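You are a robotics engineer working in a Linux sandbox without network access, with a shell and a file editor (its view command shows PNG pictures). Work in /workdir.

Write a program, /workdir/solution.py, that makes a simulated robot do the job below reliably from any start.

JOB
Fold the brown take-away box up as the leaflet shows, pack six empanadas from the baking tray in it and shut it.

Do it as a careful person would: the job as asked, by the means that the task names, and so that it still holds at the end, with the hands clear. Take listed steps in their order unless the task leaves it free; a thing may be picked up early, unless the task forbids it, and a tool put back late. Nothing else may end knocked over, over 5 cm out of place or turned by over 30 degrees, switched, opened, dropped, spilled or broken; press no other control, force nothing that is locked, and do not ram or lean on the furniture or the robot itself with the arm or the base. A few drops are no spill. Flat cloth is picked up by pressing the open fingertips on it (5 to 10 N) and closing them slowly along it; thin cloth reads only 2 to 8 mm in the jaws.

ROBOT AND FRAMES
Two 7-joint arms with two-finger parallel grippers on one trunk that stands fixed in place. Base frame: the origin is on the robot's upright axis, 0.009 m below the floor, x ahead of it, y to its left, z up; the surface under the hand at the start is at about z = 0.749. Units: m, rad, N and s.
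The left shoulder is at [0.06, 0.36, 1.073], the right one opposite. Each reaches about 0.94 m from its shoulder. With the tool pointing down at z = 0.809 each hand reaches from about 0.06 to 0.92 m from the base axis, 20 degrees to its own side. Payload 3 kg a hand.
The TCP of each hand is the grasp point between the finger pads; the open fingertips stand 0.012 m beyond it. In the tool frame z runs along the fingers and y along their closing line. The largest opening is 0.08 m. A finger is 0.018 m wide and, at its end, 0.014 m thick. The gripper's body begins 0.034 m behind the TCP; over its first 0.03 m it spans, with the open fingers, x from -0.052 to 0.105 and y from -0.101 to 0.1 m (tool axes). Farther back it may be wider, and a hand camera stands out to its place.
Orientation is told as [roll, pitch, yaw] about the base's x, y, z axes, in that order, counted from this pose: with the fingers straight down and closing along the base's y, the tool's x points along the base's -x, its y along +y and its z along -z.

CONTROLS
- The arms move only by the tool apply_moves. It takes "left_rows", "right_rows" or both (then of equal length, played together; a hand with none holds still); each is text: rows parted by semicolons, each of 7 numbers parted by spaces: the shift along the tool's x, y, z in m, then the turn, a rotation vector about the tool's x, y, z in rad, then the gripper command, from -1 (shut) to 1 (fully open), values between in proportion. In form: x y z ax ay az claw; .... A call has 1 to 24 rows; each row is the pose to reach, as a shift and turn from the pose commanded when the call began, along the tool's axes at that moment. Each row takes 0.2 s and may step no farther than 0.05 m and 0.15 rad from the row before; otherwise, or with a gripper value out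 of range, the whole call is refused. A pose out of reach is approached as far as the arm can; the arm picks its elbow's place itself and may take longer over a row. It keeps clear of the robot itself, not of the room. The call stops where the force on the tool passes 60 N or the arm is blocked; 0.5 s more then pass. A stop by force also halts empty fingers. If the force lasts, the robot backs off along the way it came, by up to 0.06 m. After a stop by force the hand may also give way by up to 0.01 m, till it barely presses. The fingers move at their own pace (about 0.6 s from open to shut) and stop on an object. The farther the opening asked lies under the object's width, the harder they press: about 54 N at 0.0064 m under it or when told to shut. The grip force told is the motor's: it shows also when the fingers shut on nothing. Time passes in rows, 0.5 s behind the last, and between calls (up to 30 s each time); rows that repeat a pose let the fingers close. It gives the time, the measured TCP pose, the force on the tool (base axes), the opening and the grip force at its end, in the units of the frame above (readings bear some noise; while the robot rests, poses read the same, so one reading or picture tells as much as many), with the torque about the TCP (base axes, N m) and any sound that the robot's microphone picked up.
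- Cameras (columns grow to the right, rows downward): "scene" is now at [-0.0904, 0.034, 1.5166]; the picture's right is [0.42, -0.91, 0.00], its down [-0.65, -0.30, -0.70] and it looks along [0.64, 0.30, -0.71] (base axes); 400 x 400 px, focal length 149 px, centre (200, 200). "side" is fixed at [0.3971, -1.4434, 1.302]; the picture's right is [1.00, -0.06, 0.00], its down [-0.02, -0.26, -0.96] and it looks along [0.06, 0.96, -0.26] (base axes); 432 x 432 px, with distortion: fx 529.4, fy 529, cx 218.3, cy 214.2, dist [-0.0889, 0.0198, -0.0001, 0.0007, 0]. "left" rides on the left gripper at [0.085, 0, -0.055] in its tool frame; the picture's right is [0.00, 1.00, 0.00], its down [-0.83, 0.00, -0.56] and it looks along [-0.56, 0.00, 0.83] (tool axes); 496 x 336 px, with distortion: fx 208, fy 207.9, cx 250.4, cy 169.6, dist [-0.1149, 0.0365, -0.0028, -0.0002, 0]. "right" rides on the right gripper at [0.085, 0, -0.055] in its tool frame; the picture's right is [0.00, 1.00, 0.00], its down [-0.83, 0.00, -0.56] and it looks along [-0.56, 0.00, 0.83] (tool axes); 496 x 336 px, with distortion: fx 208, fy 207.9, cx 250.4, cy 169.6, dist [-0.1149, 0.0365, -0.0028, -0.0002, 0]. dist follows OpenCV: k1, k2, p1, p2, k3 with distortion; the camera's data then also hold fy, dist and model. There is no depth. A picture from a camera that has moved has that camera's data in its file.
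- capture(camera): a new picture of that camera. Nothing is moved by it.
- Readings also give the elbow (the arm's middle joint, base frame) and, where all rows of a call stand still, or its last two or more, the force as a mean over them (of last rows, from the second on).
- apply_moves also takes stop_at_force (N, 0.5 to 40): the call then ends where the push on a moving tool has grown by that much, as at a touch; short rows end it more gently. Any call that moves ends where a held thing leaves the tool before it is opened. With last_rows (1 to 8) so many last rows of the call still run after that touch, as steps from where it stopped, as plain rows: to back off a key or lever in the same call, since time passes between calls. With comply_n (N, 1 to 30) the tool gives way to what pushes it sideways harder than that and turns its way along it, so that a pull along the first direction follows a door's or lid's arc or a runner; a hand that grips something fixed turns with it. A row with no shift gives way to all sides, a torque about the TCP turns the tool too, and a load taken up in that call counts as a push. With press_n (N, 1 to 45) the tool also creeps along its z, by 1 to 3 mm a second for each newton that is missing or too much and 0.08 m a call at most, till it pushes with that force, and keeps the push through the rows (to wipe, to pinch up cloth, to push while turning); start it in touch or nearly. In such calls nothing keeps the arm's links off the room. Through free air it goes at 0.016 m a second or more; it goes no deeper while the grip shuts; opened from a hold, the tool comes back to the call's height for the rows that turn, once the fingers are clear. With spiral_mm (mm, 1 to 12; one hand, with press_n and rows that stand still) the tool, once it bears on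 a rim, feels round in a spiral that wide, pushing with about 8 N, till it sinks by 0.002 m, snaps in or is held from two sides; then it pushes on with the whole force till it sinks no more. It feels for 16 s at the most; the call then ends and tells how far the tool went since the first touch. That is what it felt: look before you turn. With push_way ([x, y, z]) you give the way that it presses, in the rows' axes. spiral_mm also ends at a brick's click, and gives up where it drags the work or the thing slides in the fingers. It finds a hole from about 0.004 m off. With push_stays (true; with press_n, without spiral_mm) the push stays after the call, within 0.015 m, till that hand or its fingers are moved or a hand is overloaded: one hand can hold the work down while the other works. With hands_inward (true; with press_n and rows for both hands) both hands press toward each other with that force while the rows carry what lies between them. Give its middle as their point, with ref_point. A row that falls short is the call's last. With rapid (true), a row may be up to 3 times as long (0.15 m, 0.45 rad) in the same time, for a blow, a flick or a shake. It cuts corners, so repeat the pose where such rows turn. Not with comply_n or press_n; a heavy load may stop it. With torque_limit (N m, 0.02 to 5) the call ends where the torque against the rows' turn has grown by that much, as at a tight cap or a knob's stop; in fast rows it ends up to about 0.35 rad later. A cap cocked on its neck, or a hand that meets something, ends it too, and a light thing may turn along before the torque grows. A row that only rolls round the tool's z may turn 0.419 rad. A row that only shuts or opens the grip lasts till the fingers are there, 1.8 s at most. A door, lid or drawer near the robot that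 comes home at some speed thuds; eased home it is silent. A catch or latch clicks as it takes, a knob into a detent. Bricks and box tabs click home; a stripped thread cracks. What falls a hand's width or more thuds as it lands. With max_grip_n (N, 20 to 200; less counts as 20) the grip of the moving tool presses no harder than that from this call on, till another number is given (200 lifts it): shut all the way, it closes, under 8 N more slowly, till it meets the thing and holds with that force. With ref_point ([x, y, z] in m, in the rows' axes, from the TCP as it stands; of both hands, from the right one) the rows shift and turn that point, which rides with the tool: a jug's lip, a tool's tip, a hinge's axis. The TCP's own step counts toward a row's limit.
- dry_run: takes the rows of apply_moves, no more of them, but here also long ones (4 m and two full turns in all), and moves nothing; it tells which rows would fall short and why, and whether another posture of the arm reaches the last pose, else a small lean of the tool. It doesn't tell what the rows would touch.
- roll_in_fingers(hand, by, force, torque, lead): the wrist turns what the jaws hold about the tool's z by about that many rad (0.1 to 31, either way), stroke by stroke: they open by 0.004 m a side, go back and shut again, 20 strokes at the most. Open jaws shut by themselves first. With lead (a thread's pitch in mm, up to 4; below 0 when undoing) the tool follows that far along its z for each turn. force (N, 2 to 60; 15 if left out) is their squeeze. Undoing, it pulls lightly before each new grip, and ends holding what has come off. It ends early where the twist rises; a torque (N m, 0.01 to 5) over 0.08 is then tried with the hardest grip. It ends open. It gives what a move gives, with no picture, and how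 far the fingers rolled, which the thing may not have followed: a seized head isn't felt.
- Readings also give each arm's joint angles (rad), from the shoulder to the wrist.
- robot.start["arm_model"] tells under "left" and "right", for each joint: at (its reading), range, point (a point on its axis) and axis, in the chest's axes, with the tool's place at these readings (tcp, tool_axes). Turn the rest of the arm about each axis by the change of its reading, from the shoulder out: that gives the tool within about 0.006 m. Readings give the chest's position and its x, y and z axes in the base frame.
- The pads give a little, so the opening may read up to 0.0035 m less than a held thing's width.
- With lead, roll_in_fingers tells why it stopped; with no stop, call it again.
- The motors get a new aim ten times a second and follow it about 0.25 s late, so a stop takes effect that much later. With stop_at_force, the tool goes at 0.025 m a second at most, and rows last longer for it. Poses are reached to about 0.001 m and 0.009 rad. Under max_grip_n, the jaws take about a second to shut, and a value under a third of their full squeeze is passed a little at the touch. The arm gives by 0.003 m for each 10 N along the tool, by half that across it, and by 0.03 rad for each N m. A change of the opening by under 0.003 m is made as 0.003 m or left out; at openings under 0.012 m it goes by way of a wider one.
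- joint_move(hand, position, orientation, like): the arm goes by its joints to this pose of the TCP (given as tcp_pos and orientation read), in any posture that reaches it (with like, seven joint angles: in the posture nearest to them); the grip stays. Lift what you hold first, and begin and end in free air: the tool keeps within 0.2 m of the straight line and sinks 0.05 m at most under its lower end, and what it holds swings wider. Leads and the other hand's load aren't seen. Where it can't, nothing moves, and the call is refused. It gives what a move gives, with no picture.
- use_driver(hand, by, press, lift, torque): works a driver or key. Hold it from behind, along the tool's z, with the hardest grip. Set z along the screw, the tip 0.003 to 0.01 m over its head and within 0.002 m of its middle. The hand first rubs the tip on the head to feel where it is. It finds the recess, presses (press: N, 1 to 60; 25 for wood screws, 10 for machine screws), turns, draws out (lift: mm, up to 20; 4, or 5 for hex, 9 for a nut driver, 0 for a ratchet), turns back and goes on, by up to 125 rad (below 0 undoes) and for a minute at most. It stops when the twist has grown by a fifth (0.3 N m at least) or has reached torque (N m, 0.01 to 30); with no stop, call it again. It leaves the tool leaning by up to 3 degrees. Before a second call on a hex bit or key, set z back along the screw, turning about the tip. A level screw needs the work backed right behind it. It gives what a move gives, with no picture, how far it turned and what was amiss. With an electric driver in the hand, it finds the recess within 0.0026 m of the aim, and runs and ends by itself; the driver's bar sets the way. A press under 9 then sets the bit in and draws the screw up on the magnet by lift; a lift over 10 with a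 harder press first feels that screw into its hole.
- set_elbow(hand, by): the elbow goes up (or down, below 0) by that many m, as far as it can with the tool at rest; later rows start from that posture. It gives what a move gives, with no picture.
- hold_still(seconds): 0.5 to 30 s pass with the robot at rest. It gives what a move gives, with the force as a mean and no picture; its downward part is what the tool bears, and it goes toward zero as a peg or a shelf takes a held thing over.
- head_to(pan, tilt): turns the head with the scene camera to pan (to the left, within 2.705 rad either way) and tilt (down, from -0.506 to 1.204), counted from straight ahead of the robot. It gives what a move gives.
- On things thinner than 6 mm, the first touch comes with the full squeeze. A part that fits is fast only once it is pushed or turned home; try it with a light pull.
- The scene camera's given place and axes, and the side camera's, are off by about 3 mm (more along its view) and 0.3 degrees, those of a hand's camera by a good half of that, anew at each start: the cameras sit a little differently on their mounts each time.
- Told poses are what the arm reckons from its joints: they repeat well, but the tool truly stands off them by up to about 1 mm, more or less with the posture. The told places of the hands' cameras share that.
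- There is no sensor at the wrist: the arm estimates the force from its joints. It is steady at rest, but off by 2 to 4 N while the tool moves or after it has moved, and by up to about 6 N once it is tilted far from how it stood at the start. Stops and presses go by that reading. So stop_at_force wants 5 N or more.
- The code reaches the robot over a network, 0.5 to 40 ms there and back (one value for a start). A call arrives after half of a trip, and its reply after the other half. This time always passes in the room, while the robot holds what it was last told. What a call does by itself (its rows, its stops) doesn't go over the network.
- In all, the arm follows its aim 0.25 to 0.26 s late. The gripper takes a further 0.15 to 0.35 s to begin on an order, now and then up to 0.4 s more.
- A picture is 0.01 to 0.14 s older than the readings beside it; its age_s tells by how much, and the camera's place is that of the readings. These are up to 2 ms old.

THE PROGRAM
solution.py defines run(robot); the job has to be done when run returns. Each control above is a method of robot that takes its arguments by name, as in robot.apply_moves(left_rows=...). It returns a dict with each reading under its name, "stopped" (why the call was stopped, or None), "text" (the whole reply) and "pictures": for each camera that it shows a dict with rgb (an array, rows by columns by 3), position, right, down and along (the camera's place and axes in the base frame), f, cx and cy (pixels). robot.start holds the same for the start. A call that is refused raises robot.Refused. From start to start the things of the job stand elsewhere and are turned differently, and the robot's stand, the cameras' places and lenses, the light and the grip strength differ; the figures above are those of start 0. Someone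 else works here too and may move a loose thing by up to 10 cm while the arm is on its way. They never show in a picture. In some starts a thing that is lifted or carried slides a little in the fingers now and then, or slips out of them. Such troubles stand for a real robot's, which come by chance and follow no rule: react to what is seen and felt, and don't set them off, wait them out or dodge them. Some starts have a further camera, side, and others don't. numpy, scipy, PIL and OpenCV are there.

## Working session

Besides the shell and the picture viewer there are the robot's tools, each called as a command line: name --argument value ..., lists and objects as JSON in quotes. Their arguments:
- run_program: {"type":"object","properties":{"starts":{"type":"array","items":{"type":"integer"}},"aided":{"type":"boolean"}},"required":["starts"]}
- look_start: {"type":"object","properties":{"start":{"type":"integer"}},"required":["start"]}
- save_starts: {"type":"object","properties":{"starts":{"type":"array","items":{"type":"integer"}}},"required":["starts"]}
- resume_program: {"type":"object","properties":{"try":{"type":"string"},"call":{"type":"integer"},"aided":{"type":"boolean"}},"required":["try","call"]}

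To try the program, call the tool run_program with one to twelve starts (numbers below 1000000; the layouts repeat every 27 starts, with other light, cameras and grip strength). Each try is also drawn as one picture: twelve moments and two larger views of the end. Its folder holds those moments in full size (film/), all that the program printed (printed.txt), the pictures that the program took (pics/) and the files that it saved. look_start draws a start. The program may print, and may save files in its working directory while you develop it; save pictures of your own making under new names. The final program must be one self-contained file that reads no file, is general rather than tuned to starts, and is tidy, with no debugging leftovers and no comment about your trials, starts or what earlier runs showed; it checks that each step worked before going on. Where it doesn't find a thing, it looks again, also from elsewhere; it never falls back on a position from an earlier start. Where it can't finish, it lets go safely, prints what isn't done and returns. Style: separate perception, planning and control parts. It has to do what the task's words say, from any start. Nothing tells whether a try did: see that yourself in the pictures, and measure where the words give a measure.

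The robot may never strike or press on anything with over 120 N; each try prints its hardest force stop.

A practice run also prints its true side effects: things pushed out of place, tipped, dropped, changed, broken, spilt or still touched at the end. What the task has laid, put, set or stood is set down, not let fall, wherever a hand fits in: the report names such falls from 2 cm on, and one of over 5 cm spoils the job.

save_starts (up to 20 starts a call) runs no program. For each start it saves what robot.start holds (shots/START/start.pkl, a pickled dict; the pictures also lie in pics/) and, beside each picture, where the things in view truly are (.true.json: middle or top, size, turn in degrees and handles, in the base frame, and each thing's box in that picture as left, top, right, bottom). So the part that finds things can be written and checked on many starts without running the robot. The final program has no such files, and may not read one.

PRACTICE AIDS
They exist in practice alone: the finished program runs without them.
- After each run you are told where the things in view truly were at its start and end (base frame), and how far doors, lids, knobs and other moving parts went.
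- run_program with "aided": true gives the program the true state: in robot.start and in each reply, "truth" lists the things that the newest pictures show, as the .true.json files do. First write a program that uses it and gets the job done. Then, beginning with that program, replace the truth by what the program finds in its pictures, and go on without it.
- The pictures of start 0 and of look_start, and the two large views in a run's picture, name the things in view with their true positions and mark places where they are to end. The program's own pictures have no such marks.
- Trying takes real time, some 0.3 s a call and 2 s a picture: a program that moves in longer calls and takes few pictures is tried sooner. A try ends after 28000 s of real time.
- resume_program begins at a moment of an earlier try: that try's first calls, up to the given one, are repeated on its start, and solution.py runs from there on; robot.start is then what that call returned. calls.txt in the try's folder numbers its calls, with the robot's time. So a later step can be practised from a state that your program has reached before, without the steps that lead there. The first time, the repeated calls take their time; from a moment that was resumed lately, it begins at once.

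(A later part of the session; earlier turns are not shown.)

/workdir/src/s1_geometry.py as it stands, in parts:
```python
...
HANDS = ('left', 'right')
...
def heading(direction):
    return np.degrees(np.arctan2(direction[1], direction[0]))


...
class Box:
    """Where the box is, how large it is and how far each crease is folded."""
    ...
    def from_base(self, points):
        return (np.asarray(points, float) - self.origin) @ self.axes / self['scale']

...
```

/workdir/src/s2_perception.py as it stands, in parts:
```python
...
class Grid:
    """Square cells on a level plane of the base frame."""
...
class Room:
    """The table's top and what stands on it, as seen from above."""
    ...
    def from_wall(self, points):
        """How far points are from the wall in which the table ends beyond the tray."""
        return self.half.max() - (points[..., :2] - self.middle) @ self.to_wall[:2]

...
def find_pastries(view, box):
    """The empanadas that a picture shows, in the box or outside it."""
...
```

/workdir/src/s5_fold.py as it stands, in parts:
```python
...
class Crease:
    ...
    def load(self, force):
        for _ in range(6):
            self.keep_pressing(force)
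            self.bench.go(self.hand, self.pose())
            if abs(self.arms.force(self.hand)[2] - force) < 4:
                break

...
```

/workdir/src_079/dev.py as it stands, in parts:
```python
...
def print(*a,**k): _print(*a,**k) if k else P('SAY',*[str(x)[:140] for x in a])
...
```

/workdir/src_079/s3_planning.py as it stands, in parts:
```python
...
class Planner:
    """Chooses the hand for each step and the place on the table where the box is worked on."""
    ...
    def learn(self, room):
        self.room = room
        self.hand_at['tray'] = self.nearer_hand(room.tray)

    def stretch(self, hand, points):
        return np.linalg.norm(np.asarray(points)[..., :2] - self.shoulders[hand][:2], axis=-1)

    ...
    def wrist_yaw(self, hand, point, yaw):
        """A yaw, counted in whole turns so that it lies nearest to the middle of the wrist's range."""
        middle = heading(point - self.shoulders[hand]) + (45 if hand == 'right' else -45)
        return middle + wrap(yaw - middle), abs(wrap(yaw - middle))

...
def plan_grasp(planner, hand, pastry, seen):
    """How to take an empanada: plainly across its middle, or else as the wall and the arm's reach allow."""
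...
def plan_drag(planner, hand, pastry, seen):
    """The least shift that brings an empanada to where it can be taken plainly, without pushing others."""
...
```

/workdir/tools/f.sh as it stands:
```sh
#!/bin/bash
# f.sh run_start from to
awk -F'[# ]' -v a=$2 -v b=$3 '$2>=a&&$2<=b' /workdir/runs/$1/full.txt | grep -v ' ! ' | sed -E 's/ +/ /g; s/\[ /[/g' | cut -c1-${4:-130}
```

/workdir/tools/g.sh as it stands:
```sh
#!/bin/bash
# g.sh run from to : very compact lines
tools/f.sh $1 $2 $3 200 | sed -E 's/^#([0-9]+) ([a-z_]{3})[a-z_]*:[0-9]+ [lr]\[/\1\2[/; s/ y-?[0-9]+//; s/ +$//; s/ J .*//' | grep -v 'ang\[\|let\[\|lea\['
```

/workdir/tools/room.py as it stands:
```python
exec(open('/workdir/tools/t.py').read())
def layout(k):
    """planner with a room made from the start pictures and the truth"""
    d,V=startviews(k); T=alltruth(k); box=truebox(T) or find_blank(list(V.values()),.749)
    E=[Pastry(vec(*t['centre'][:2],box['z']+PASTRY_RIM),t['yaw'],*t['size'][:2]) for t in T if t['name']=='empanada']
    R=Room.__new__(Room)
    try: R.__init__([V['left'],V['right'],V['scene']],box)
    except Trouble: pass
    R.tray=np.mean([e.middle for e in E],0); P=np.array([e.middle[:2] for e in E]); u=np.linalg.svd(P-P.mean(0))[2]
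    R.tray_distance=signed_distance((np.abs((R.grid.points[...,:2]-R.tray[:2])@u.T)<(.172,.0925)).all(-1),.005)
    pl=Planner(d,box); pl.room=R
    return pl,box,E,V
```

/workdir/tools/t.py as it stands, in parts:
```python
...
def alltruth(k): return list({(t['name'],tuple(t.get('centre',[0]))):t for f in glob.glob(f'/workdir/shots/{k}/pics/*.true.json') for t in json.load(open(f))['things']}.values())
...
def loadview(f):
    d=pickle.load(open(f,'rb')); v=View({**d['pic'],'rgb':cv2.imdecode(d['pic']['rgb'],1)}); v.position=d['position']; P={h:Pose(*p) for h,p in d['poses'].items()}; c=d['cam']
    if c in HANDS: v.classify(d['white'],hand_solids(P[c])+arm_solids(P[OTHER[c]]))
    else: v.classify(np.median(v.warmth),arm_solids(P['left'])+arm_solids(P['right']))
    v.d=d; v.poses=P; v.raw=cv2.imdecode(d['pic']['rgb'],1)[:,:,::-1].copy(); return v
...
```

```bash
cd /workdir && sed -n '/== pack/,$p' runs/081_start12/log.txt | cut -c1-260 | head -60; awk -F'[# ]' '$2>=1122&&$2<=1140' runs/081_start12/full.txt | sed -E 's/ +/ /g' | cut -c1-170
```

```text
#955 == pack t1368 real1527
#958 look 0.95 d[0 0 0] y-0
#959 in  T: 
#975 pick True r0.66 W44.9 w43.6 g2.4 z6.8
#984 look 0.85 0.96 d[0 0 0] y-0
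#985 in (46,-48 y-2) T: (49,-49,13 y-179)
#1001 pick True r0.70 W45.4 w43.7 g1.9 z5.8
#1010 look 0.87 0.97 d[1 1 0] y-0
#1011 in (47,-47 y-2) (46,41 y-1) T: (49,-48,13 y-179) (50,42,13 y-179)
#1018 look 0.96 d[0 0 0] y-0
#1019 in (46,-70 y-2) (47,55 y0) T: (49,-72,13 y-179) (49,56,13 y-178)
#1073 pick False r0.76 W45.1 w32.8 g0.0 z6.3
#1076 look 0.96 d[0 1 0] y-0
#1077 in (46,55 y0) (46,-71 y-2) T: (49,-72,13 y-179) (49,56,13 y-178)
#1084 look 0.96 d[0 0 0] y-0
#1085 in (46,-71 y-2) (47,56 y0) T: (49,-71,13 y-179) (49,57,13 y-178)
#1095 pick True r0.70 W43.9 w43.6 g2.2 z5.7
#1104 look 0.85 0.96 d[0 0 0] y-0
#1105 in (46,-70 y-2) (47,-5 y-1) (47,56 y0) T: (49,-71,13 y-179) (48,57,13 y-178) (51,-6,13 y-179)
#1115 pick True r0.79 W43.6 w43.4 g2.7 z6.6
#1126 look 0.98 0.95 d[0 2 0] y-0
#1127 in (48,-4 y-1) (46,-69 y-2) (-43,-47 y-1) (47,57 y0) T: (49,-69,13 y-179) (48,59,13 y-178) (51,-4,13 y-179) (-43,-48,13 y-179)
#1132 ! pick 1510 right hand out of reach, approached as far as the arm can: row 23 (row 23: joint 7 at its end (1 is at the shoulder); short by 0.0 m and 0.122 rad)
#1132 TROUBLE in pick a hand fell short of its aim
#1133 ! let_go 1063 right hand out of reach, approached as far as the arm can: row 9 (row 9: joint 7 at its end (1 is at the shoulder); short by 0.006 m and 0.0 rad)
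#1133 SAY Trying again to pack the empanadas: a hand fell short of its aim
#1135 ! let_go 1063 right hand out of reach, approached as far as the arm can: row 9 (row 9: joint 7 at its end (1 is at the shoulder); short by 0.013 m and 0.0 rad)
#1135 SAY The right hand could not be taken away: a hand fell short of its aim
#1136 ! rest 1055 right hand out of reach, approached as far as the arm can: row 1 (row 1: joint 7 at its end (1 is at the shoulder); short by 0.012 m and 0.0 rad)
#1136 SAY The right hand could not be taken away: a hand fell short of its aim
#1137 ! look_around 1008 left hand out of reach, approached as far as the arm can: row 3 (row 3: the arm would meet the other arm; short by 0.013 m and 0.035 rad)
#1137 TROUBLE in look_around a hand fell short of its aim
#1137 SAY Trying again to pack the empanadas: a hand fell short of its aim
#1139 ! let_go 1063 right hand out of reach, approached as far as the arm can: row 9 (row 9: the arm would meet the other arm; short by 0.016 m and 0.0 rad)
#1139 SAY The right hand could not be taken away: a hand fell short of its aim
#1141 ! rest 1055 right hand out of reach, approached as far as the arm can: row 1 (row 1: joint 7 at its end (1 is at the shoulder); short by 0.021 m and 0.0 rad)
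#1141 SAY The right hand could not be taken away: a hand fell short of its aim
#1142 ! look_around 1008 left hand out of reach, approached as far as the arm can: row 3 (row 3: the arm would meet the other arm; short by 0.017 m and 0.052 rad)
#1142 TROUBLE in look_around a hand fell short of its aim
#1142 END a hand fell short of its aim
#1144 ! let_go 1063 right hand out of reach, approached as far as the arm can: row 9 (row 9: joint 7 at its end (1 is at the shoulder); short by 0.019 m and 0.0 rad)
#1144 SAY The right hand could not be taken away: a hand fell short of its aim
#1146 ! rest 1055 right hand out of reach, approached as far as the arm can: row 1 (row 1: joint 7 at its end (1 is at the shoulder); short by 0.01 m and 0.0 rad)
#1146 SAY The right hand could not be taken away: a hand fell short of its aim
#1146 == end t1670 real1720
#1122 jog:1528 r[-46 -49 22] t0.1 F[-1 0 0] w48.4/48.4 g0 J 0.1 0.3 -0.0 2.9 0.4 0.0 -0.1 e0.73
#1123 place:1565 r[-47 -50 91] t0.0 F[-2 0 0] w48.4/48.4 g0 J 0.3 -0.1 -0.4 2.9 -0.1 0.3 0.2 e0.80
#1124 seen_insi:1446 r[ -5 -1 190] t-0.1 F[-2 -2 0] w80.0/80.0 g0 J 0.4 -0.3 -0.3 2.7 -0.1 0.7 0.4 e0.85
#1125 untwist:900 r[ -4 -2 190] t0.1 F[-2 -3 0] w80.0/0.0 g0 J 0.2 -0.2 -0.1 2.7 -0.0 0.7 0.3 e0.84
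#1126 look 0.98 0.95 d[0 2 0] y-0
#1127 in (48,-4 y-1) (46,-69 y-2) (-43,-47 y-1) (47,57 y0) T: (49,-69,13 y-179) (48,59,13 y-178) (51,-4,13 y-179) (-43,-48,13 y-179)
#1128 find_next:1466 r[173 250 240] t-0.2 F[0 2 1] w80.0/80.0 g0 J 0.4 0.4 0.0 1.7 -0.0 1.0 0.0 e0.67
#1130 look_clos:1486 r[277 381 88] t-0.2 F[2 1 1] w80.0/80.0 g0 J 0.4 1.0 0.1 1.2 -0.1 0.6 -0.2 e0.58
#1132 pick:1510 r[279 378 83] t3.0 F[ 0 0 -2] w55.0/54.7 g0 J 1.1 1.3 -0.9 1.3 1.6 0.7 2.1 e0.51
#1132 ! pick 1510 right hand out of reach, approached as far as the arm can: row 23 (row 23: joint 7 at its end (1 is at the shoulder); short by 0.0 m and 0.122 rad)
#1132 TROUBLE in pick a hand fell short of its aim
#1133 let_go:1063 r[279 377 96] t3.0 F[ 0 -1 -1] w64.0/64.0 g0 J 1.1 1.3 -1.0 1.3 1.6 0.7 2.1 e0.51
#1133 ! let_go 1063 right hand out of reach, approached as far as the arm can: row 9 (row 9: joint 7 at its end (1 is at the shoulder); short by 0.006 m and 0.0 rad)
#1133 SAY Trying again to pack the empanadas: a hand fell short of its aim
#1134 let_go:1063 l[-97 449 274] t-0.2 F[ 0 1 -2] w80.0/80.0 g0 J 0.8 -0.3 -0.3 2.5 -0.1 0.9 -0.6 e0.20
#1135 let_go:1063 r[279 378 103] t3.1 F[ 0 -1 -1] w80.0/80.0 g0 J 1.1 1.3 -1.0 1.3 1.6 0.7 2.1 e0.51
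#1135 ! let_go 1063 right hand out of reach, approached as far as the arm can: row 9 (row 9: joint 7 at its end (1 is at the shoulder); short by 0.013 m and 0.0 rad)
#1135 SAY The right hand could not be taken away: a hand fell short of its aim
#1136 rest:1055 r[279 377 116] t2.8 F[ 1 -2 -1] w80.0/80.0 g0 J 1.1 1.2 -1.0 1.3 1.6 0.8 2.1 e0.52
#1136 ! rest 1055 right hand out of reach, approached as far as the arm can: row 1 (row 1: joint 7 at its end (1 is at the shoulder); short by 0.012 m and 0.0 rad)
#1136 SAY The right hand could not be taken away: a hand fell short of its aim
#1137 look_arou:1008 l[-115 383 286] t0.0 F[1 0 0] w80.0/80.0 g0 J 0.8 -0.2 -0.1 2.4 -0.0 0.9 -0.3 e0.21
#1137 ! look_around 1008 left hand out of reach, approached as far as the arm can: row 3 (row 3: the arm would meet the other arm; short by 0.013 m and 0.035 rad)
#1137 TROUBLE in look_around a hand fell short of its aim
#1137 SAY Trying again to pack the empanadas: a hand fell short of its aim
#1138 let_go:1063 l[-115 383 289] t0.0 F[ 1 1 -1] w80.0/80.0 g0 J 0.8 -0.3 -0.1 2.4 -0.0 1.0 -0.3 e0.21
#1139 let_go:1063 r[277 377 118] t2.8 F[ 1 -2 0] w80.0/80.0 g0 J 1.1 1.2 -1.0 1.3 1.6 0.7 2.1 e0.52
#1139 ! let_go 1063 right hand out of reach, approached as far as the arm can: row 9 (row 9: the arm would meet the other arm; short by 0.016 m and 0.0 rad)
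#1139 SAY The right hand could not be taken away: a hand fell short of its aim
#1140 rest:1055 l[-97 450 270] t-0.3 F[ 0 -2 2] w80.0/80.0 g0 J 0.8 -0.3 -0.3 2.5 -0.1 0.9 -0.7 e0.20
```

View /workdir/runs/081_start12/film.png

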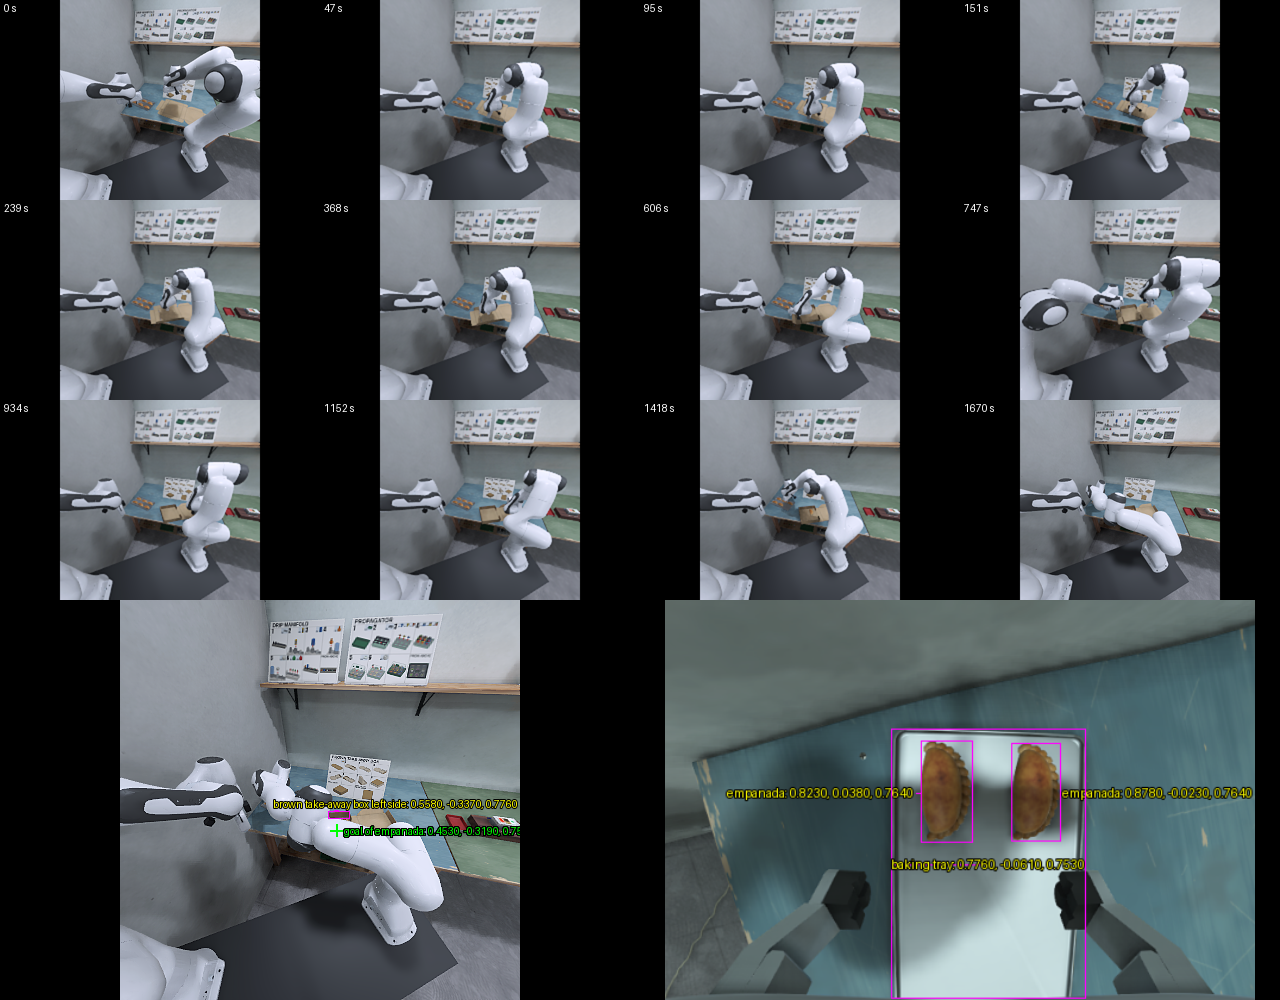

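```bash
cd /workdir && python -c "
import pickle,numpy as np
s=pickle.load(open('shots/12/start.pkl','rb'))
for h in ('left','right'):
    m=s['arm_model'][h]
    for k in m: print(h,k,np.round(np.array(m[k]),3).tolist())
print([k for k in s['arm_model']])
print(s['chest position'],s['chest axes'])
"; cat tools/t.py; cat tools/plan.py
```

```text
left at [0.482, -0.021, 0.156, 2.198, 0.004, 0.965, 0.635]
left range [[-2.862, 2.862], [-1.728, 1.728], [-2.862, 2.862], [0.105, 3.037], [-2.862, 2.862], [-0.576, 3.124], [-3.648, 2.077]]
left point [[0.06, 0.36, 0.0], [0.06, 0.36, 0.0], [0.054, 0.363, 0.316], [0.12, 0.314, 0.318], [0.412, 0.098, 0.167], [0.412, 0.098, 0.167], [0.483, 0.046, 0.06]]
left axis [[0.0, 0.0, -1.0], [0.464, 0.886, 0.0], [0.019, -0.01, -1.0], [0.595, 0.804, 0.003], [-0.662, 0.488, 0.57], [0.593, 0.805, -0.0], [0.0, 0.0, 1.0]]
import pickle, json, glob, os, time, sys
for _f in ('s1_geometry','s2_perception','s3_planning'):
    if os.path.exists(f'/workdir/src/{_f}.py'): exec(compile(open(f'/workdir/src/{_f}.py').read(),_f,'exec'))
np.set_printoptions(precision=4,suppress=True,linewidth=200)
def ori2R(o): return Rotation.from_euler('xyz',o).as_matrix()@DOWN
def poseof(d,h): return Pose(np.array(d[h+'_tcp_pos']),ori2R(d[h+'_orientation']),d[h+'_width'])
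TN={'right side':('side',-1),'left side':('side',1),'back wall':'back','front wall':'front','wall top':'top','inner wall':'inner','lid':'lid','lid flap':'flap','right lid wing':('wing',-1),'left lid wing':('wing',1),
'right back ear':('ear',-1,-1),'left back ear':('ear',1,-1),'right front ear':('ear',-1,1),'left front ear':('ear',1,1)}
PIV={'right side':(-0.106,0),'left side':(0.106,0),'back wall':(0,-0.1057),'front wall':(0,0.1056),'lid':(0,-0.158),'lid flap':(0,-0.361),'right lid wing':(-0.1025,-0.2597),'left lid wing':(0.1025,-0.2597)}
def alltruth(k): return list({(t['name'],tuple(t.get('centre',[0]))):t for f in glob.glob(f'/workdir/shots/{k}/pics/*.true.json') for t in json.load(open(f))['things']}.values())
def truebox(T):
    A=[];B=[];st={};zs=[];y0=None
    for t in T:
        if t['name'][20:] in TN: st[TN[t['name'][20:]]]=t['now']
    for t in T:
        n=t['name'][20:]
        if t['name']=='brown take-away box': A.append((0,0));B.append(t['centre'][:2]); y0=t['yaw']+180; zs+=[t['centre'][2]-CARD/2,t['foot_top_z'][0]]
        if n in PIV and ('lid' not in n or abs(st.get('back',0))<3): A.append(PIV[n]);B.append(t['pivot'][:2])
    if y0 is None: return None
    A=np.array(A);B=np.array(B); a=A-A.mean(0);c=B-B.mean(0); w=0.01
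    y=np.degrees(np.arctan2((a[:,0]*c[:,1]-a[:,1]*c[:,0]).sum()+w*sin(y0),(a*c).sum()+w*cos(y0)))
    o=B.mean(0)-about_z(y)[:2,:2]@A.mean(0)
    return Box({'x':o[0],'y':o[1],'z':np.mean(zs),'yaw':y,**st})
def overlay(v,box,s=1):
    im=cv2.resize(v.rgb[:,:,::-1].astype(np.uint8),None,fx=s,fy=s); im[cv2.resize((~v.seen).astype(np.uint8),None,fx=s,fy=s)>0]//=2
    for p,_ in rims(box).values(): cv2.polylines(im,[np.round((v.project(p)*s-.5)*8).astype(np.int32)],True,(0,0,255),1,cv2.LINE_AA,3)
    return im
def montage(ims,cols,out='/workdir/v/c.png'):
    H=max(i.shape[0] for i in ims);W=max(i.shape[1] for i in ims)
    ims=[np.pad(i,((0,H-i.shape[0]),(0,W-i.shape[1]),(0,0))) for i in ims]
    while len(ims)%cols: ims.append(ims[0]*0)
    cv2.imwrite(out,np.vstack([np.hstack(ims[r:r+cols]) for r in range(0,len(ims),cols)]))
def startviews(k,cal=True):
    d=pickle.load(open(f'/workdir/shots/{k}/start.pkl','rb')); P={h:poseof(d,h) for h in HANDS}; V={}
    for h in HANDS:
        v=V[h]=View(d['pictures'][h]); v.err=mount_error(v,P[h])
        if v.err is not None and cal: v.position+=P[h].axes@v.err
        v.classify(np.mean([v.near(v.warmth,finger_shaft(P[h],s),5) for s in (-1,1)]),hand_solids(P[h])+arm_solids(P[OTHER[h]]))
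    v=V['scene']=View(d['pictures']['scene']); v.classify(np.median(v.warmth),arm_solids(P['left'])+arm_solids(P['right']))
    return d,V
def loadview(f):
    d=pickle.load(open(f,'rb')); v=View({**d['pic'],'rgb':cv2.imdecode(d['pic']['rgb'],1)}); v.position=d['position']; P={h:Pose(*p) for h,p in d['poses'].items()}; c=d['cam']
    if c in HANDS: v.classify(d['white'],hand_solids(P[c])+arm_solids(P[OTHER[c]]))
    else: v.classify(np.median(v.warmth),arm_solids(P['left'])+arm_solids(P['right']))
    v.d=d; v.poses=P; v.raw=cv2.imdecode(d['pic']['rgb'],1)[:,:,::-1].copy(); return v
def runviews(r): return sorted(glob.glob(f'/workdir/runs/{r}/view*.pkl'))
exec(open('/workdir/tools/room.py').read())
def from_run(r):
    s=pickle.load(open(sorted(glob.glob(f'/workdir/runs/{r}/state*.pkl'))[0],'rb')); pl=Planner.__new__(Planner); pl.hand_at=s['hand_at']; pl.shoulders=s['shoulders']
    R=Room.__new__(Room); R.__dict__.update(s['room']); R.grid=Grid(R.grid[0],0.9,0.005); pl.learn(R); return pl,Box(s['box'])
def simulate(pl,box):
    place=lambda:vec(box['x'],box['y'],box['yaw'])[None]
    sides=sorted((-1,1),key=lambda sx:pl.shortfall(('side',sx),place(),.004)[0])
    steps=[('side',s) for s in sides]+[('ears',1),('ears',-1),'top','front']+[('wing',s) for s in sides]+['flap','pack','lid']; o='(%.2f %.2f %.0f)'%tuple(place()[0])
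    while steps:
        k=steps[0]; g=max(box['side',-1],box['side',1])>60 and pl.way_to_work(box,steps)
        if g: c=pl.crowding(box,np.array([b.place for b in g])).max(); box=g[-1]; o+=' %s->(%.2f %.2f %.0f c%.0f)'%(re.sub("[(' )]",'',str(k)),*place()[0],c*1e3)
        sf=pl.shortfall(k,place(),0)[0]
        if sf>0: o+=' !%s:%.0f'%(re.sub("[(' )]",'',str(k)),sf*1e3)
        ch={k:80.} if k[0] in('side','wing') or k in('top','flap') else {('ear',s,k[1]):89. for s in(-1,1)} if k[0]=='ears' else {'front':90.,'top':88.,'inner':92.} if k=='front' else {}
        box=box.changed(ch); steps.pop(0)
    return o

def from_views(r):
    V=[loadview(f) for f in runviews(r)[:6]]; box=Box(V[5].d['box']); pl=from_run(r)[0]
    pl.learn(Room(V[3:5]+[v for v in V[:2] if likeness(box,[v])>=0],box)); return pl,boxTraceback (most recent call last):
    return bound(*args, **kwds)
numpy._core._exceptions._UFuncOutputCastingError: Cannot cast ufunc 'multiply' output from dtype('float64') to dtype('bool') with casting rule 'same_kind'

During handling of the above exception, another exception occurred:

Traceback (most recent call last):
  File "<string>", line 6, in <module>
    for k in m: print(h,k,np.round(np.array(m[k]),3).tolist())
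                          ~~~~~~~~^^^^^^^^^^^^^^^^^^
numpy._core._exceptions._UFuncOutputCastingError: Cannot cast ufunc 'multiply' output from dtype('float64') to dtype('bool') with casting rule 'same_kind'
```

```bash
cd /workdir && cat > /tmp/a.py <<'E'
exec(open('/workdir/tools/plan.py').read())
s=pickle.load(open('/workdir/runs/081_start12/state0955.pkl','rb')); pl=Planner.__new__(Planner); pl.hand_at=s['hand_at']; pl.shoulders=s['shoulders']
R=Room.__new__(Room); R.__dict__.update(s['room']); R.grid=Grid(R.grid[0],0.9,0.005); pl.learn(R); box=Box(s['box'])
for f in ('view1129','view1131'):
    v=loadview(f'/workdir/runs/081_start12/{f}.pkl'); seen=find_pastries(v,box)
    for p in seen:
        if np.abs(box.from_base(p.middle)).max()<0.12: continue
        for h in HANDS:
            g=plan_grasp(pl,h,p,seen)
            print(f,h,p.middle,'yaw%.0f L%.3f W%.3f r%.3f'%(p.yaw,p.length,p.width,pl.stretch(h,p.middle)),'wall%.2f'%R.from_wall(p.middle),'| shift',g.middle-p.middle,'z',g.axes[:,2],'yaw%.0f'%(heading(g.axes[:,1])-90),g.plain,'%.4f %.1f'%(g.missed,g.effort), 'wy',np.round(pl.wrist_yaw(h,p.middle,heading(g.axes[:,1])-90)), 'drag',plan_drag(pl,h,p,seen))
for k in (12,39):
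    d=pickle.load(open(f'/workdir/shots/{k}/start.pkl','rb'))
    print(k,[(np.round(t['centre'][:2],3).tolist(),round(float(pl.stretch('right',np.array(t['centre']))),3),round(float(pl.stretch('left',np.array(t['centre']))),3)) for t in alltruth(k) if t['name']=='empanada'])
m=d['arm_model']; print(m.keys())
for h in HANDS: print(h,m[h]['range'][6],m[h]['axis'][6],m[h]['axis'][0])
E
python /tmp/a.py; tools/g.sh 081_start12 1020 1075 | head -40
```

```text
view1129 left [ 0.8816 -0.0227  0.7602] yaw37 L0.088 W0.044 r0.906 wall0.11 | shift [-0.0144 -0.0108  0.    ] z [ 0.5727  0.1323 -0.809 ] yaw-167 False 0.0415 15.2 wy [-167.   97.] drag [-0.1043 -0.028   0.    ]
view1129 right [ 0.8816 -0.0227  0.7602] yaw37 L0.088 W0.044 r0.888 wall0.11 | shift [-0.0144 -0.0108  0.    ] z [ 0.4694  0.3538 -0.809 ] yaw-143 False -0.0000 10.0 wy [217. 150.] drag [-0.1043 -0.028   0.    ]
view1129 left [0.8255 0.039  0.7602] yaw44 L0.089 W0.043 r0.830 wall0.09 | shift [0. 0. 0.] z [ 0.4772  0.3431 -0.809 ] yaw-144 False -0.0000 7.5 wy [-144.   77.] drag [-0.0764 -0.0764  0.    ]
view1129 right [0.8255 0.039  0.7602] yaw44 L0.089 W0.043 r0.863 wall0.09 | shift [-0.013  -0.0124  0.    ] z [ 0.2777  0.1997 -0.9397] yaw36 False -0.0000 7.9 wy [36. 37.] drag [-0.054  -0.0935  0.    ]
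view1131 left [0.8265 0.0413 0.7602] yaw45 L0.097 W0.044 r0.830 wall0.09 | shift [0. 0. 0.] z [ 0.472   0.3503 -0.809 ] yaw-143 False -0.0000 7.5 wy [-143.   76.] drag [-0.0764 -0.0764  0.    ]
view1131 right [0.8265 0.0413 0.7602] yaw45 L0.097 W0.044 r0.865 wall0.09 | shift [0. 0. 0.] z [ 0.4255  0.3158 -0.848 ] yaw-143 False -0.0000 7.9 wy [217. 144.] drag [-0.054  -0.0935  0.    ]
view1131 left [ 0.885  -0.0204  0.7602] yaw35 L0.102 W0.046 r0.908 wall0.11 | shift [-0.0148 -0.0102  0.    ] z [ 0.5872  0.026  -0.809 ] yaw-177 False 0.0465 17.2 wy [-177.  108.] drag [-0.1043 -0.028   0.    ]
view1131 right [ 0.885  -0.0204  0.7602] yaw35 L0.102 W0.046 r0.892 wall0.11 | shift [-0.0148 -0.0102  0.    ] z [ 0.4842  0.3332 -0.809 ] yaw-145 False -0.0000 10.0 wy [215. 147.] drag [-0.1043 -0.028   0.    ]
12 [([0.8, -0.093], 0.787, 0.867), ([0.819, 0.036], 0.856, 0.825), ([0.744, -0.032], 0.758, 0.788), ([0.67, -0.1], 0.663, 0.764), ([0.874, -0.025], 0.88, 0.9), ([0.725, -0.161], 0.694, 0.845)]
39 [([0.8, -0.093], 0.787, 0.867), ([0.819, 0.036], 0.856, 0.825), ([0.744, -0.032], 0.758, 0.788), ([0.67, -0.1], 0.663, 0.764), ([0.874, -0.025], 0.88, 0.9), ([0.725, -0.16], 0.694, 0.844)]
dict_keys(['left', 'right'])
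left [-3.64774, 2.07694] [-0.0005, 0.0002, 1.0] [0.0, 0.0, -1.0]
right [-3.64774, 2.07694] [-0.0005, 0.0013, -1.0] [0.0, 0.0, 1.0]
1020fin[173 248 241] t-0.4 F[0 0 1] w79.8/80.0 g0
1022loo[237 338 89] t0.3 F[-1 -1 0] w79.8/80.0 g0
1024pic[237 338 85] t-0.0 F[0 0 -1] w52.8/52.4 g0
1025pic[236 338 43] t-0.0 F[-1 0 -1] w52.8/52.4 g0
1026pic[238 339 16] t-0.0 F[1 0 0] w52.8/52.4 g0
1027pic[235 336 18] t0.3 F[1 0 -1] w52.8/52.4 g0
1028jog[235 336 18] t0.3 F[1 0 -1] w47.8/47.8 g0
1029jog[235 336 18] t0.3 F[1 0 -1] w44.9/45.7 g0
1030jog[235 336 18] t0.3 F[1 0 -1] w49.8/49.9 g0
1031jog[235 336 18] t0.3 F[1 0 -1] w46.8/46.8 g0
1032jog[235 336 18] t0.3 F[1 0 -1] w43.8/44.7 g0
1033jog[235 336 18] t0.3 F[1 0 -1] w48.8/48.8 g0
1034jog[235 336 18] t0.3 F[1 0 -1] w45.8/45.8 g0
1035jog[235 336 18] t0.3 F[1 0 -1] w42.8/43.7 g0
1036jog[235 336 18] t0.3 F[1 0 -1] w47.8/47.8 g0
1037jog[235 336 18] t0.3 F[1 0 -1] w44.9/44.8 g0
1038jog[235 336 18] t0.3 F[1 0 -1] w41.9/42.8 g0
1039jog[235 336 18] t0.3 F[1 0 -1] w46.8/46.9 g0
1040jog[235 336 18] t0.3 F[1 0 -1] w43.8/43.8 g0
1041jog[235 336 18] t0.3 F[1 0 -1] w40.8/41.7 g0
1042jog[235 336 18] t0.3 F[1 0 -1] w45.8/45.8 g0
1043jog[235 336 18] t0.3 F[1 0 -1] w42.8/42.8 g0
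1044jog[235 336 18] t0.3 F[1 0 -1] w39.8/40.7 g0
1045jog[235 336 18] t0.3 F[1 0 -1] w44.9/44.8 g0
1046jog[235 336 18] t0.3 F[1 0 -1] w41.9/41.9 g0
1047jog[235 336 18] t0.3 F[1 0 -1] w38.7/39.8 g0
1048jog[235 336 18] t0.3 F[1 0 -1] w43.8/43.7 g0
1049jog[235 336 18] t0.3 F[1 0 -1] w40.8/40.8 g0
1050jog[235 336 18] t0.3 F[1 0 -1] w37.8/38.7 g0
1051jog[235 336 18] t0.3 F[1 0 -1] w42.8/42.8 g0
1052jog[235 336 18] t0.3 F[1 0 -1] w39.8/39.8 g0
1053jog[235 336 18] t0.3 F[1 0 -1] w36.8/37.7 g0
1054jog[235 336 18] t0.3 F[1 0 -1] w41.9/41.8 g0
1055jog[235 336 18] t0.3 F[1 0 -1] w38.7/38.9 g0
1056jog[235 336 18] t0.3 F[1 0 -1] w35.7/36.6 g0
1057jog[235 336 18] t0.3 F[1 0 -1] w40.8/40.7 g0
1058jog[235 336 18] t0.3 F[1 0 -1] w37.8/37.8 g0
1059jog[235 336 18] t0.3 F[1 0 -1] w34.8/35.7 g0
1060jog[235 336 18] t0.3 F[1 0 -1] w39.8/39.8 g0
1061jog[235 336 18] t0.3 F[1 0 -1] w36.8/36.8 g0
```

```bash
cd /workdir && cat src/s7_lid.py; sed -n '/== lid/,$p' runs/081_start10/log.txt | cut -c1-230; awk -F'[# ]' '$2>=905&&$2<=922' runs/081_start10/full.txt | sed -E 's/ +/ /g' | cut -c1-150
```

```text
# ======================================================================
# Control: the lid
# ======================================================================

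LOOSE_LID = {'back': (0, 92), 'lid': (0, 96)}
WINGS_UPRIGHT = {('wing', sx): 88.0 for sx in (-1, 1)}
# How far the lid has swung from lying open (0) to shut (180) when ...
LIFTED = 8                          # a finger gets under its end
WINGS_ABOVE, WINGS_IN = 123, 148    # its wings are still above the sides, and well between them
FLAP_ABOVE, FLAP_IN = 163, 170      # its flap is still above the front wall, and well behind it
LID_X = 0.048                       # where a finger pushes the lid, with the other one beside it
WING_FREE, WING_PUSHED = 42, 103    # a fingertip's angle about a wing's crease, beside the wing and pushing it in
ROUND_CORNER = (-0.14, 0.12)        # the helper's way between the front wall and the near wing


def on_lid(swung, x, along, inward):
    """A point so far along the lid from its crease and so far off its inner face."""
    back = min(swung, 90)
    crease = vec(x, -FRONT_Y - WALL * cos(back), CARD / 2 + WALL * sin(back))
    return crease + about_x(-swung) @ vec(0, -along, inward)


def behind_lid(swung, spot, roll=0.0, width=OPEN, gap=0.0):
    """The pose with a fingertip on the lid's outside, at a spot (x, along)."""
    pitch = np.interp(swung, (22, 70, 133, 183), (50, 45, 45, -5))
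    axes = about_x(pitch) @ turn((0, 1, 0), roll) @ about_z(90) @ DOWN
    return Pose(on_lid(swung, *spot, -CARD / 2 - gap) - axes @ vec(-HALF_FINGER, width / 2, TIP), axes, width)


def under_lid(swung, gap=0.0):
    """The pose with the lid's end riding on a finger, which gets behind the lid as that rises."""
    depth = np.interp(swung, (10, 40, 90, 110), (0.014, 0.022, 0.03, 0.044))
    if swung > 42:
        return behind_lid(swung, (LID_X, LID - depth))
    axes = about_x(np.interp(swung, (8, 22, 40), (33, 50, 48))) @ about_z(90) @ DOWN
    end = on_lid(swung, LID_X, LID + CARD / 2 + gap, -CARD / 2)
    return Pose(end - axes @ vec(-HALF_FINGER, OPEN / 2, TIP - depth), axes, OPEN)


def round_wing(angle, radius):
    """How far from the box's middle and off the lid a fingertip is that goes round with a wing, without rubbing."""
    return WING_X + CARD / 2 + radius * cos(angle), radius * sin(angle)


def at_far_wing(swung, spot, angle):
    """The pose with one fingertip on the lid and the other one at the far wing."""
    across = vec(*round_wing(angle, 0.027)) - (spot[0], -CARD / 2)
    return behind_lid(swung, spot, heading(across), min(np.linalg.norm(across), OPEN))


def at_near_wing(swung, angle, gap=0.0):
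    """The pose with one pad's corner on the near wing and the other pad before its end, so that it can't slip away."""
    axes, width = about_z(-20) @ turn((0, 1, 0), -18) @ DOWN, 0.026
    x, inward = round_wing(angle, 0.028)
    tip = on_lid(swung, -x - gap, 0.171, inward)
    return Pose(tip - axes @ vec(-HALF_FINGER, -width / 2, TIP), axes, width)


def before_box(y, z, lean):
    """The pose with the edge of the fingertips at y, z and the hand leaning away from the front wall."""
    axes = about_x(-lean) @ about_z(-90) @ DOWN
    return Pose(vec(0.025, y, z) - axes @ vec(-HALF_FINGER, 0, TIP), axes, OPEN)


def astride_side(sx, back, width):
    """The pose with the fingers round a side's front end, or so far back from it, the hand leaning clear of the lid."""
    axes = about_x(-29) @ about_z(-90) @ DOWN
    return fingertips_at(vec(sx * SIDE_X, 0.07, 0.039) - back * axes[:, 2], axes, width)


class Lid:
    """One hand swings the lid over; the other steadies the box and helps to tuck the wings and the flap in."""

    def __init__(self, bench):
        self.bench, self.arms = bench, bench.arms
        self.hand, self.helper = bench.planner.hand_at[-1], bench.planner.hand_at[1]
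        self.spot = (LID_X, 0.159)

    def swung(self):
        """Looks at how far the lid has swung."""
        self.bench.hover(self.hand, (-0.03, -0.27), DOWN, height=0.28)
        self.bench.look([self.hand], LOOSE_LID)
        return self.bench.box['back'] + self.bench.box['lid']

    def follow(self, swung):
        """Lets the helper look where the box has slid, and notes where on the lid the finger then is."""
        bench = self.bench
        bench.box = bench.box.changed({'back': 90.0, 'lid': swung - 90.0})
        bench.glance(self.helper)
        self.arms.aim_here(self.hand)
        pos, axes, width = bench.in_box(self.arms.aim[self.hand])
        tip = pos + axes @ vec(-HALF_FINGER, width / 2, TIP)
        self.spot = (tip[0], np.linalg.norm(tip - on_lid(swung, tip[0], 0, 0)))
        if abs(tip[0] - LID_X) > 0.03 or not 0.1 < self.spot[1] < LID:
            raise Trouble('the box has slid away under the hand')

    def hold_box(self):
        """The helper takes a side, since the box is too light to stay put while the lid is raised."""
        bench, helper = self.bench, self.helper
        sx = max((-1, 1), key=lambda side: min(0.03, *(
            bench.planner.leeway(helper, bench.box.to_base((side * SIDE_X, y, 0))) for y in (0.17, 0.21))))
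        bench.hover(helper, (0, 0.21), about_z(-90) @ DOWN, height=0.2)
        bench.glance(helper)
        bench.travel(helper, bench.in_base(astride_side(sx, 0.09, 0.036)))
        bench.go(helper, astride_side(sx, 0, 0.036), step=0.015)
        pinch(bench, helper)

    def release_box(self):
        bench, helper = self.bench, self.helper
        pos, axes, _ = self.arms.aim[helper]
        self.arms.move(helper, [Pose(width=0.036)] * 5 + [Pose(pos - 0.03 * axes[:, 2])], 0.015)
        bench.go(helper, before_box(0.19, 0.1, 25))
        bench.hover(helper, (0, 0.21), about_z(-90) @ DOWN, height=0.2)

    def lift_by_flap(self, start):
        """Creases the back wall by swinging the lid up, so that its end stays off the table."""
        bench, hand = self.bench, self.hand

        def at(swung, width, inward=0.032):
            return Pose(on_lid(swung, 0, LID + 0.003, inward), about_x(6 - 0.9 * swung) @ DOWN, width)

        bench.travel(hand, bench.in_base(at(start, 0.05, 0.13)))
        bench.go(hand, at(start, 0.05), step=0.02)
        pinch(bench, hand)
        bench.go(hand, *[at(swung, 0) for swung in np.linspace(start, 65 + 2 * start, 14)], step=0.01)
        self.arms.wait(6)
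        bench.go(hand, *[at(swung, 0) for swung in range(55, 14, -10)], step=0.015)
        bench.go(hand, at(15, 0.05))
        bench.go(hand, at(15, 0.05, 0.1), step=0.02)

    def swing_up(self):
        """Gets a finger under the lid's end and swings the lid past upright."""
        bench, hand = self.bench, self.hand
        under = under_lid(LIFTED, 0.015)
        bench.hover(hand, (under.pos[0], -0.42), about_z(90) @ DOWN, height=0.2)
        bench.go(hand, under._replace(pos=under.pos + (0, -0.02, 0.06)), under, step=0.02, max_grip_n=200)
        bench.go(hand, *[under_lid(swung) for swung in (*range(10, WINGS_ABOVE, 5), WINGS_ABOVE + 4)], step=0.01)
        self.arms.wait(6)
        bench.go(hand, under_lid(WINGS_ABOVE), at_far_wing(WINGS_ABOVE, self.spot, WING_FREE), step=0.003)

    def bring_over(self, swung):
        """Brings the lid from where it lies to just above the sides."""
        holding = swung < WINGS_ABOVE - 8
        if holding:
            self.hold_box()
        if swung < LIFTED:
            self.lift_by_flap(max(swung, 0.0))
            self.bench.box = self.bench.box.changed({'back': 12.0})
            if self.swung() < LIFTED:
                raise Trouble('the lid does not stay off the table')
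        self.swing_up()
        if holding:
            self.release_box()

    def guide_wings(self, stages):
        """Moves both hands through stages (the lid's swing, the wings' angle)."""
        self.bench.go_together({self.hand: [at_far_wing(swung, self.spot, angle) for swung, angle in stages],
                                self.helper: [at_near_wing(*stage) for stage in stages]})

    def tuck_wings(self):
        """Each hand holds a wing in while the lid goes down between the sides."""
        bench, hand, helper = self.bench, self.hand, self.helper
        squeeze = np.repeat(np.linspace(WING_FREE, WING_PUSHED, 8), 3)
        bench.hover(helper, ROUND_CORNER, about_z(-45) @ DOWN, height=0.22)
        bench.travel(helper, bench.in_base(at_near_wing(WINGS_ABOVE, WING_FREE, 0.025)))
        for _ in range(3):
            self.follow(WINGS_ABOVE)
            self.guide_wings([(WINGS_ABOVE, angle) for angle in squeeze])
            box, agreement = track_box(bench.box.changed(WINGS_UPRIGHT), [bench.eyes.view(helper)], {})
            if agreement < AGREED or abs(box['yaw'] - bench.box['yaw']) < 4.5:
                break
            self.guide_wings([(WINGS_ABOVE, angle) for angle in squeeze[::-1]])
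        else:
            raise Trouble('the box turns away when its wings are pushed in')
        self.guide_wings([(swung, WING_PUSHED) for swung in np.linspace(WINGS_ABOVE, WINGS_IN, 48)])
        self.guide_wings([(WINGS_IN, angle) for angle in squeeze[::-1]])
        bench.go(helper, at_near_wing(WINGS_IN, WING_FREE, 0.025))
        bench.hover(helper, ROUND_CORNER, about_z(-45) @ DOWN, height=0.22)
        bench.go(hand, behind_lid(WINGS_IN, self.spot), step=0.002)
        bench.box = bench.box.changed(WINGS_UPRIGHT)

    def tuck_flap(self, start):
        """The helper holds the flap in while the lid goes down behind the front wall."""
        bench, hand, helper = self.bench, self.hand, self.helper
        bench.hover(helper, (0, 0.23), about_z(-90) @ DOWN, height=0.2)
        self.follow(start)
        bench.go(hand, *[behind_lid(swung, self.spot) for swung in np.linspace(start, FLAP_ABOVE, 16)])
        self.follow(FLAP_ABOVE)
        bench.go(helper, before_box(0.16, 0.11, 45), before_box(0.125, 0.083, 45), step=0.02)
        self.arms.settle(helper)
        bench.go(helper, before_box(0.091, 0.083, 45), step=0.003)
        bench.go_together({hand: [behind_lid(FLAP_IN, self.spot)], helper: [before_box(0.092, 0.075, 45)]}, step=0.002)
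        bench.go(helper, before_box(0.12, 0.085, 45), before_box(0.16, 0.12, 45), step=0.02)
        bench.hover(helper, (0, 0.25), about_z(-90) @ DOWN, height=0.2)
        bench.rest(helper)

    def press_home(self):
        """Holds the lid down till its creases have set; the wings then keep it shut."""
        bench, hand = self.bench, self.hand
        bench.go(hand, behind_lid(175, self.spot), behind_lid(181.5, self.spot), step=0.002, stop_at_force=15)
        self.arms.wait(8)
        bench.go(hand, behind_lid(180, self.spot, gap=0.03), step=0.005)
        bench.go(hand, behind_lid(180, self.spot, gap=0.21))
        bench.box = bench.box.changed({'back': 90.0, 'lid': 90.0})

    def check(self):
        bench = self.bench
        bench.look_around((self.hand, self.helper), LOOSE_LID)
        if bench.box['back'] < 82 or bench.box['back'] + bench.box['lid'] < 176.5:
            raise Trouble('the lid does not stay down')
        bench.look(HANDS, {('wing', sx): (0, 90) for sx in (-1, 1)})
        if min(bench.box['wing', sx] for sx in (-1, 1)) < 60:
            raise Trouble('a wing of the lid sticks out')

    def shut(self):
        bench = self.bench
        bench.rest(self.helper)
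        swung = self.swung()
        if swung < WINGS_IN - 8:
            self.bring_over(swung)
            self.tuck_wings()
            swung = WINGS_IN
        else:
            bench.hover(self.hand, (0.09, -0.1), about_z(90) @ DOWN, height=0.27)
            bench.go(self.hand, behind_lid(swung, self.spot, gap=0.04), behind_lid(swung, self.spot), step=0.01)
        if swung < FLAP_IN:
            self.tuck_flap(swung)
        self.press_home()
        self.check()
#879 == lid t1199 real1215
#884 look 0.98 d[-1 -1  0] y-0 bac 2(-0) lid -2(0)
#900 look 0.99 d[-1 -1  0] y-0 bac 17(-0) lid -3(1)
#921 ! guide_wings 1773 left hand out of reach, approached as far as the arm can: row 16 (row 16: the arm would meet the robot's body; short by 0.006 m and 0.0 rad)
#921 TROUBLE in tuck_wings a hand fell short of its aim
#921 SAY Trying again to shut the lid: a hand fell short of its aim
#931 around  0.99 0.96 d[-1 -1  0] y-1
#935 look 0.92 d[-2 -2  0] y0 bac 92(90) lid 56(57) W- 61(87) W+ 56(88)
#947 > _flap spot51,159 bac=90 lid=80 W-=87 W+=88 fla=95
#956 around  0.95 d[-1 -2  0] y-0
#958 look 1.00 d[ 0 -2  0] y-0 W- 82(88) W+ 61(88)
#958 > check spot51,159 bac=90 lid=91 W-=88 W+=88 fla=90
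#958 == end t1392 real1475
#905 swing_up:1753 r[ 87 -100 222] t0.2 F[ 0 -1 1] w79.6/80.0 g0 lid=13 J 0.1 0.4 0.5 2.0 0.9 0.7 -1.9 e1.05
#906 swing_up:1753 r[ 87 -26 184] t0.2 F[ 0 -1 0] w79.6/80.0 g0 lid=37 J 0.3 0.6 0.5 1.8 0.9 0.5 -1.8 e1.02
#907 swing_up:1754 r[ 86 -26 184] t0.2 F[ 0 -1 1] w79.6/0.0 g0 J 0.3 0.6 0.5 1.8 0.9 0.5 -1.8 e1.02
#908 swing_up:1755 r[ 87 -28 183] t10.3 F[-2 1 1] w79.6/78.2 g0 lid=33 J 0.2 0.7 0.4 1.7 0.7 0.9 -1.7 e1.03
#909 release_b:1727 l[105 87 75] t0.0 F[1 1 0] w36.4/36.0 g0 J 0.1 0.5 0.1 2.2 1.0 0.5 -2.2 e0.43
#910 release_b:1728 l[ 26 202 107] t0.5 F[2 0 2] w80.0/80.0 g0 J -0.0 0.2 0.0 2.5 0.9 0.6 -2.3 e0.39
#911 release_b:1729 l[ 1 209 200] t0.0 F[2 1 0] w80.0/80.0 g0 E+-=90 bac=90 J -0.1 -0.2 0.1 2.7 0.0 0.6 -1.5 e0.38
#912 tuck_wing:1780 l[-140 120 219] t0.3 F[ 0 -1 0] w80.0/80.0 g0 J 0.1 -0.6 0.4 3.0 0.3 0.8 -0.5 e0.37
#913 untwist:900 l[-140 119 220] t0.3 F[-2 1 -1] w80.0/0.0 g0 J 0.3 -0.6 0.2 3.0 0.1 0.8 -0.4 e0.34
#914 tuck_wing:1781 l[-156 20 195] t0.1 F[0 2 0] w62.0/26.0 g0 J 0.3 -0.5 0.6 3.0 0.3 0.2 0.3 e0.38
#915 untwist:900 l[-157 20 195] t0.4 F[0 0 1] w43.9/0.0 g0 J 0.4 -0.4 0.3 3.0 -0.1 0.2 0.6 e0.36
#917 guide_win:1773 l[-105 27 191] t-0.3 F[-5 1 3] w26.1/26.0 g1 d[-2 1 0] y-0 W+=98 W-=107 lid=34 J 0.3 -0.3 0.3 2.9 -0.1 0.2 0.5 e0.38
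#919 guide_win:1773 l[-106 51 163] t-0.3 F[-5 2 3] w26.1/26.0 g1 d[-1 5 0] y2 W+=96 W-=105 lid=45 J 0.2 -0.2 0.3 3.0 -0.2 0.1 0.5 e0.40
#920 guide_win:1773 l[-106 71 129] t-0.4 F[-4 0 1] w26.1/26.0 g1 d[0 5 0] y1 W+=98 W-=101 lid=57 fla=80 J -0.4 -0.1 0.9 3.0 -0.3 -0.1 0.5 e0.43
#921 guide_win:1773 l[-119 69 130] t-0.3 F[ 0 -1 1] w26.0/26.0 g0 d[1 4 0] y1 W+=88 W-=87 J -0.3 -0.1 0.8 3.0 -0.4 -0.1 0.6 e0.43
#921 ! guide_wings 1773 left hand out of reach, approached as far as the arm can: row 16 (row 16: the arm would meet the robot's body; short by 0.006 
#921 TROUBLE in tuck_wings a hand fell short of its aim
#921 SAY Trying again to shut the lid: a hand fell short of its aim
#922 let_go:1063 l[-119 70 151] t-0.2 F[-1 1 0] w80.0/80.0 g0 J 0.2 -0.2 0.2 3.0 -0.6 0.0 0.7 e0.39
```

```bash
cd /workdir && cat tools/room.py; ls runs | tail -70 | tr '\n' ' '; for d in runs/08[01]_* runs/079*; do echo "$d $(grep -E 'guide_win|tuck_wing' $d/full.txt | grep -v ' ! ' | grep ' l\[' | sed -E 's/.* J //' | awk '{printf "%s ",$4}')"; done
```

```text
exec(open('/workdir/tools/t.py').read())
def layout(k):
    """planner with a room made from the start pictures and the truth"""
    d,V=startviews(k); T=alltruth(k); box=truebox(T) or find_blank(list(V.values()),.749)
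    E=[Pastry(vec(*t['centre'][:2],box['z']+PASTRY_RIM),t['yaw'],*t['size'][:2]) for t in T if t['name']=='empanada']
    R=Room.__new__(Room)
    try: R.__init__([V['left'],V['right'],V['scene']],box)
    except Trouble: pass
    R.tray=np.mean([e.middle for e in E],0); P=np.array([e.middle[:2] for e in E]); u=np.linalg.svd(P-P.mean(0))[2]
    R.tray_distance=signed_distance((np.abs((R.grid.points[...,:2]-R.tray[:2])@u.T)<(.172,.0925)).all(-1),.005)
    pl=Planner(d,box); pl.room=R
    return pl,box,E,V
049_start21 050_start21 051_start1 051_start10 051_start21 051_start3 051_start6 052_start10 053_start10 054_start10 055_start1 056_start1 057_start6 058_start6 059_start1 059_start10 059_start21 060_start10 061_start10 062_start10 062_start19 062_start21 062_start22 062_start4 062_start7 063_start6 064_start6 065_start10 066_start10 067_start10 067_start13 067_start6 068_start10 068_start13 068_start6 069_start10 069_start13 069_start33 070_start10 070_start13 071_start10 071_start13 072_start6 073_start6 074_start6 075_start0 075_start12 075_start17 075_start5 076_start12 076_start13 076_start19 076_start26 076_start3 076_start7 077_start13 078_start13 079_start1 079_start12 079_start2 079_start26 079_start3 079_start4 080_start26 081_start1 081_start10 081_start11 081_start12 081_start8 081_start9 runs/080_start26 2.8 2.9 2.8 2.8 2.8 2.9 3.0 2.8 
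runs/081_start1 2.6 2.4 2.4 2.5 2.5 2.5 2.6 2.5 
runs/081_start10 3.0 3.0 2.9 3.0 3.0 3.0 
runs/081_start11 2.6 2.6 2.5 2.5 2.5 2.6 2.6 2.6 
runs/081_start12 
runs/081_start8 2.8 2.8 2.7 2.8 2.8 2.8 2.9 2.8 
runs/081_start9 2.6 2.7 2.6 2.6 2.6 2.7 2.7 2.6 
runs/079_start1 
runs/079_start12 
runs/079_start2 2.8 2.8 2.6 2.7 2.7 2.7 2.8 2.8 
runs/079_start26 2.8 2.7 2.6 2.6 2.7 2.7 2.8 2.8 2.8 3.0 2.9 3.0 3.0 3.0 3.0 3.0 2.8 3.0 2.9 3.0 2.9 3.0 3.0 3.0 
runs/079_start3 2.5 2.0 2.0 2.1 2.1 2.2 2.2 2.5 
runs/079_start4 2.6 2.4 2.3 2.4 2.4 2.4 2.5 2.6 2.7 2.8 2.6 2.7 2.7 2.7 2.7 2.8 2.9 2.6 
```

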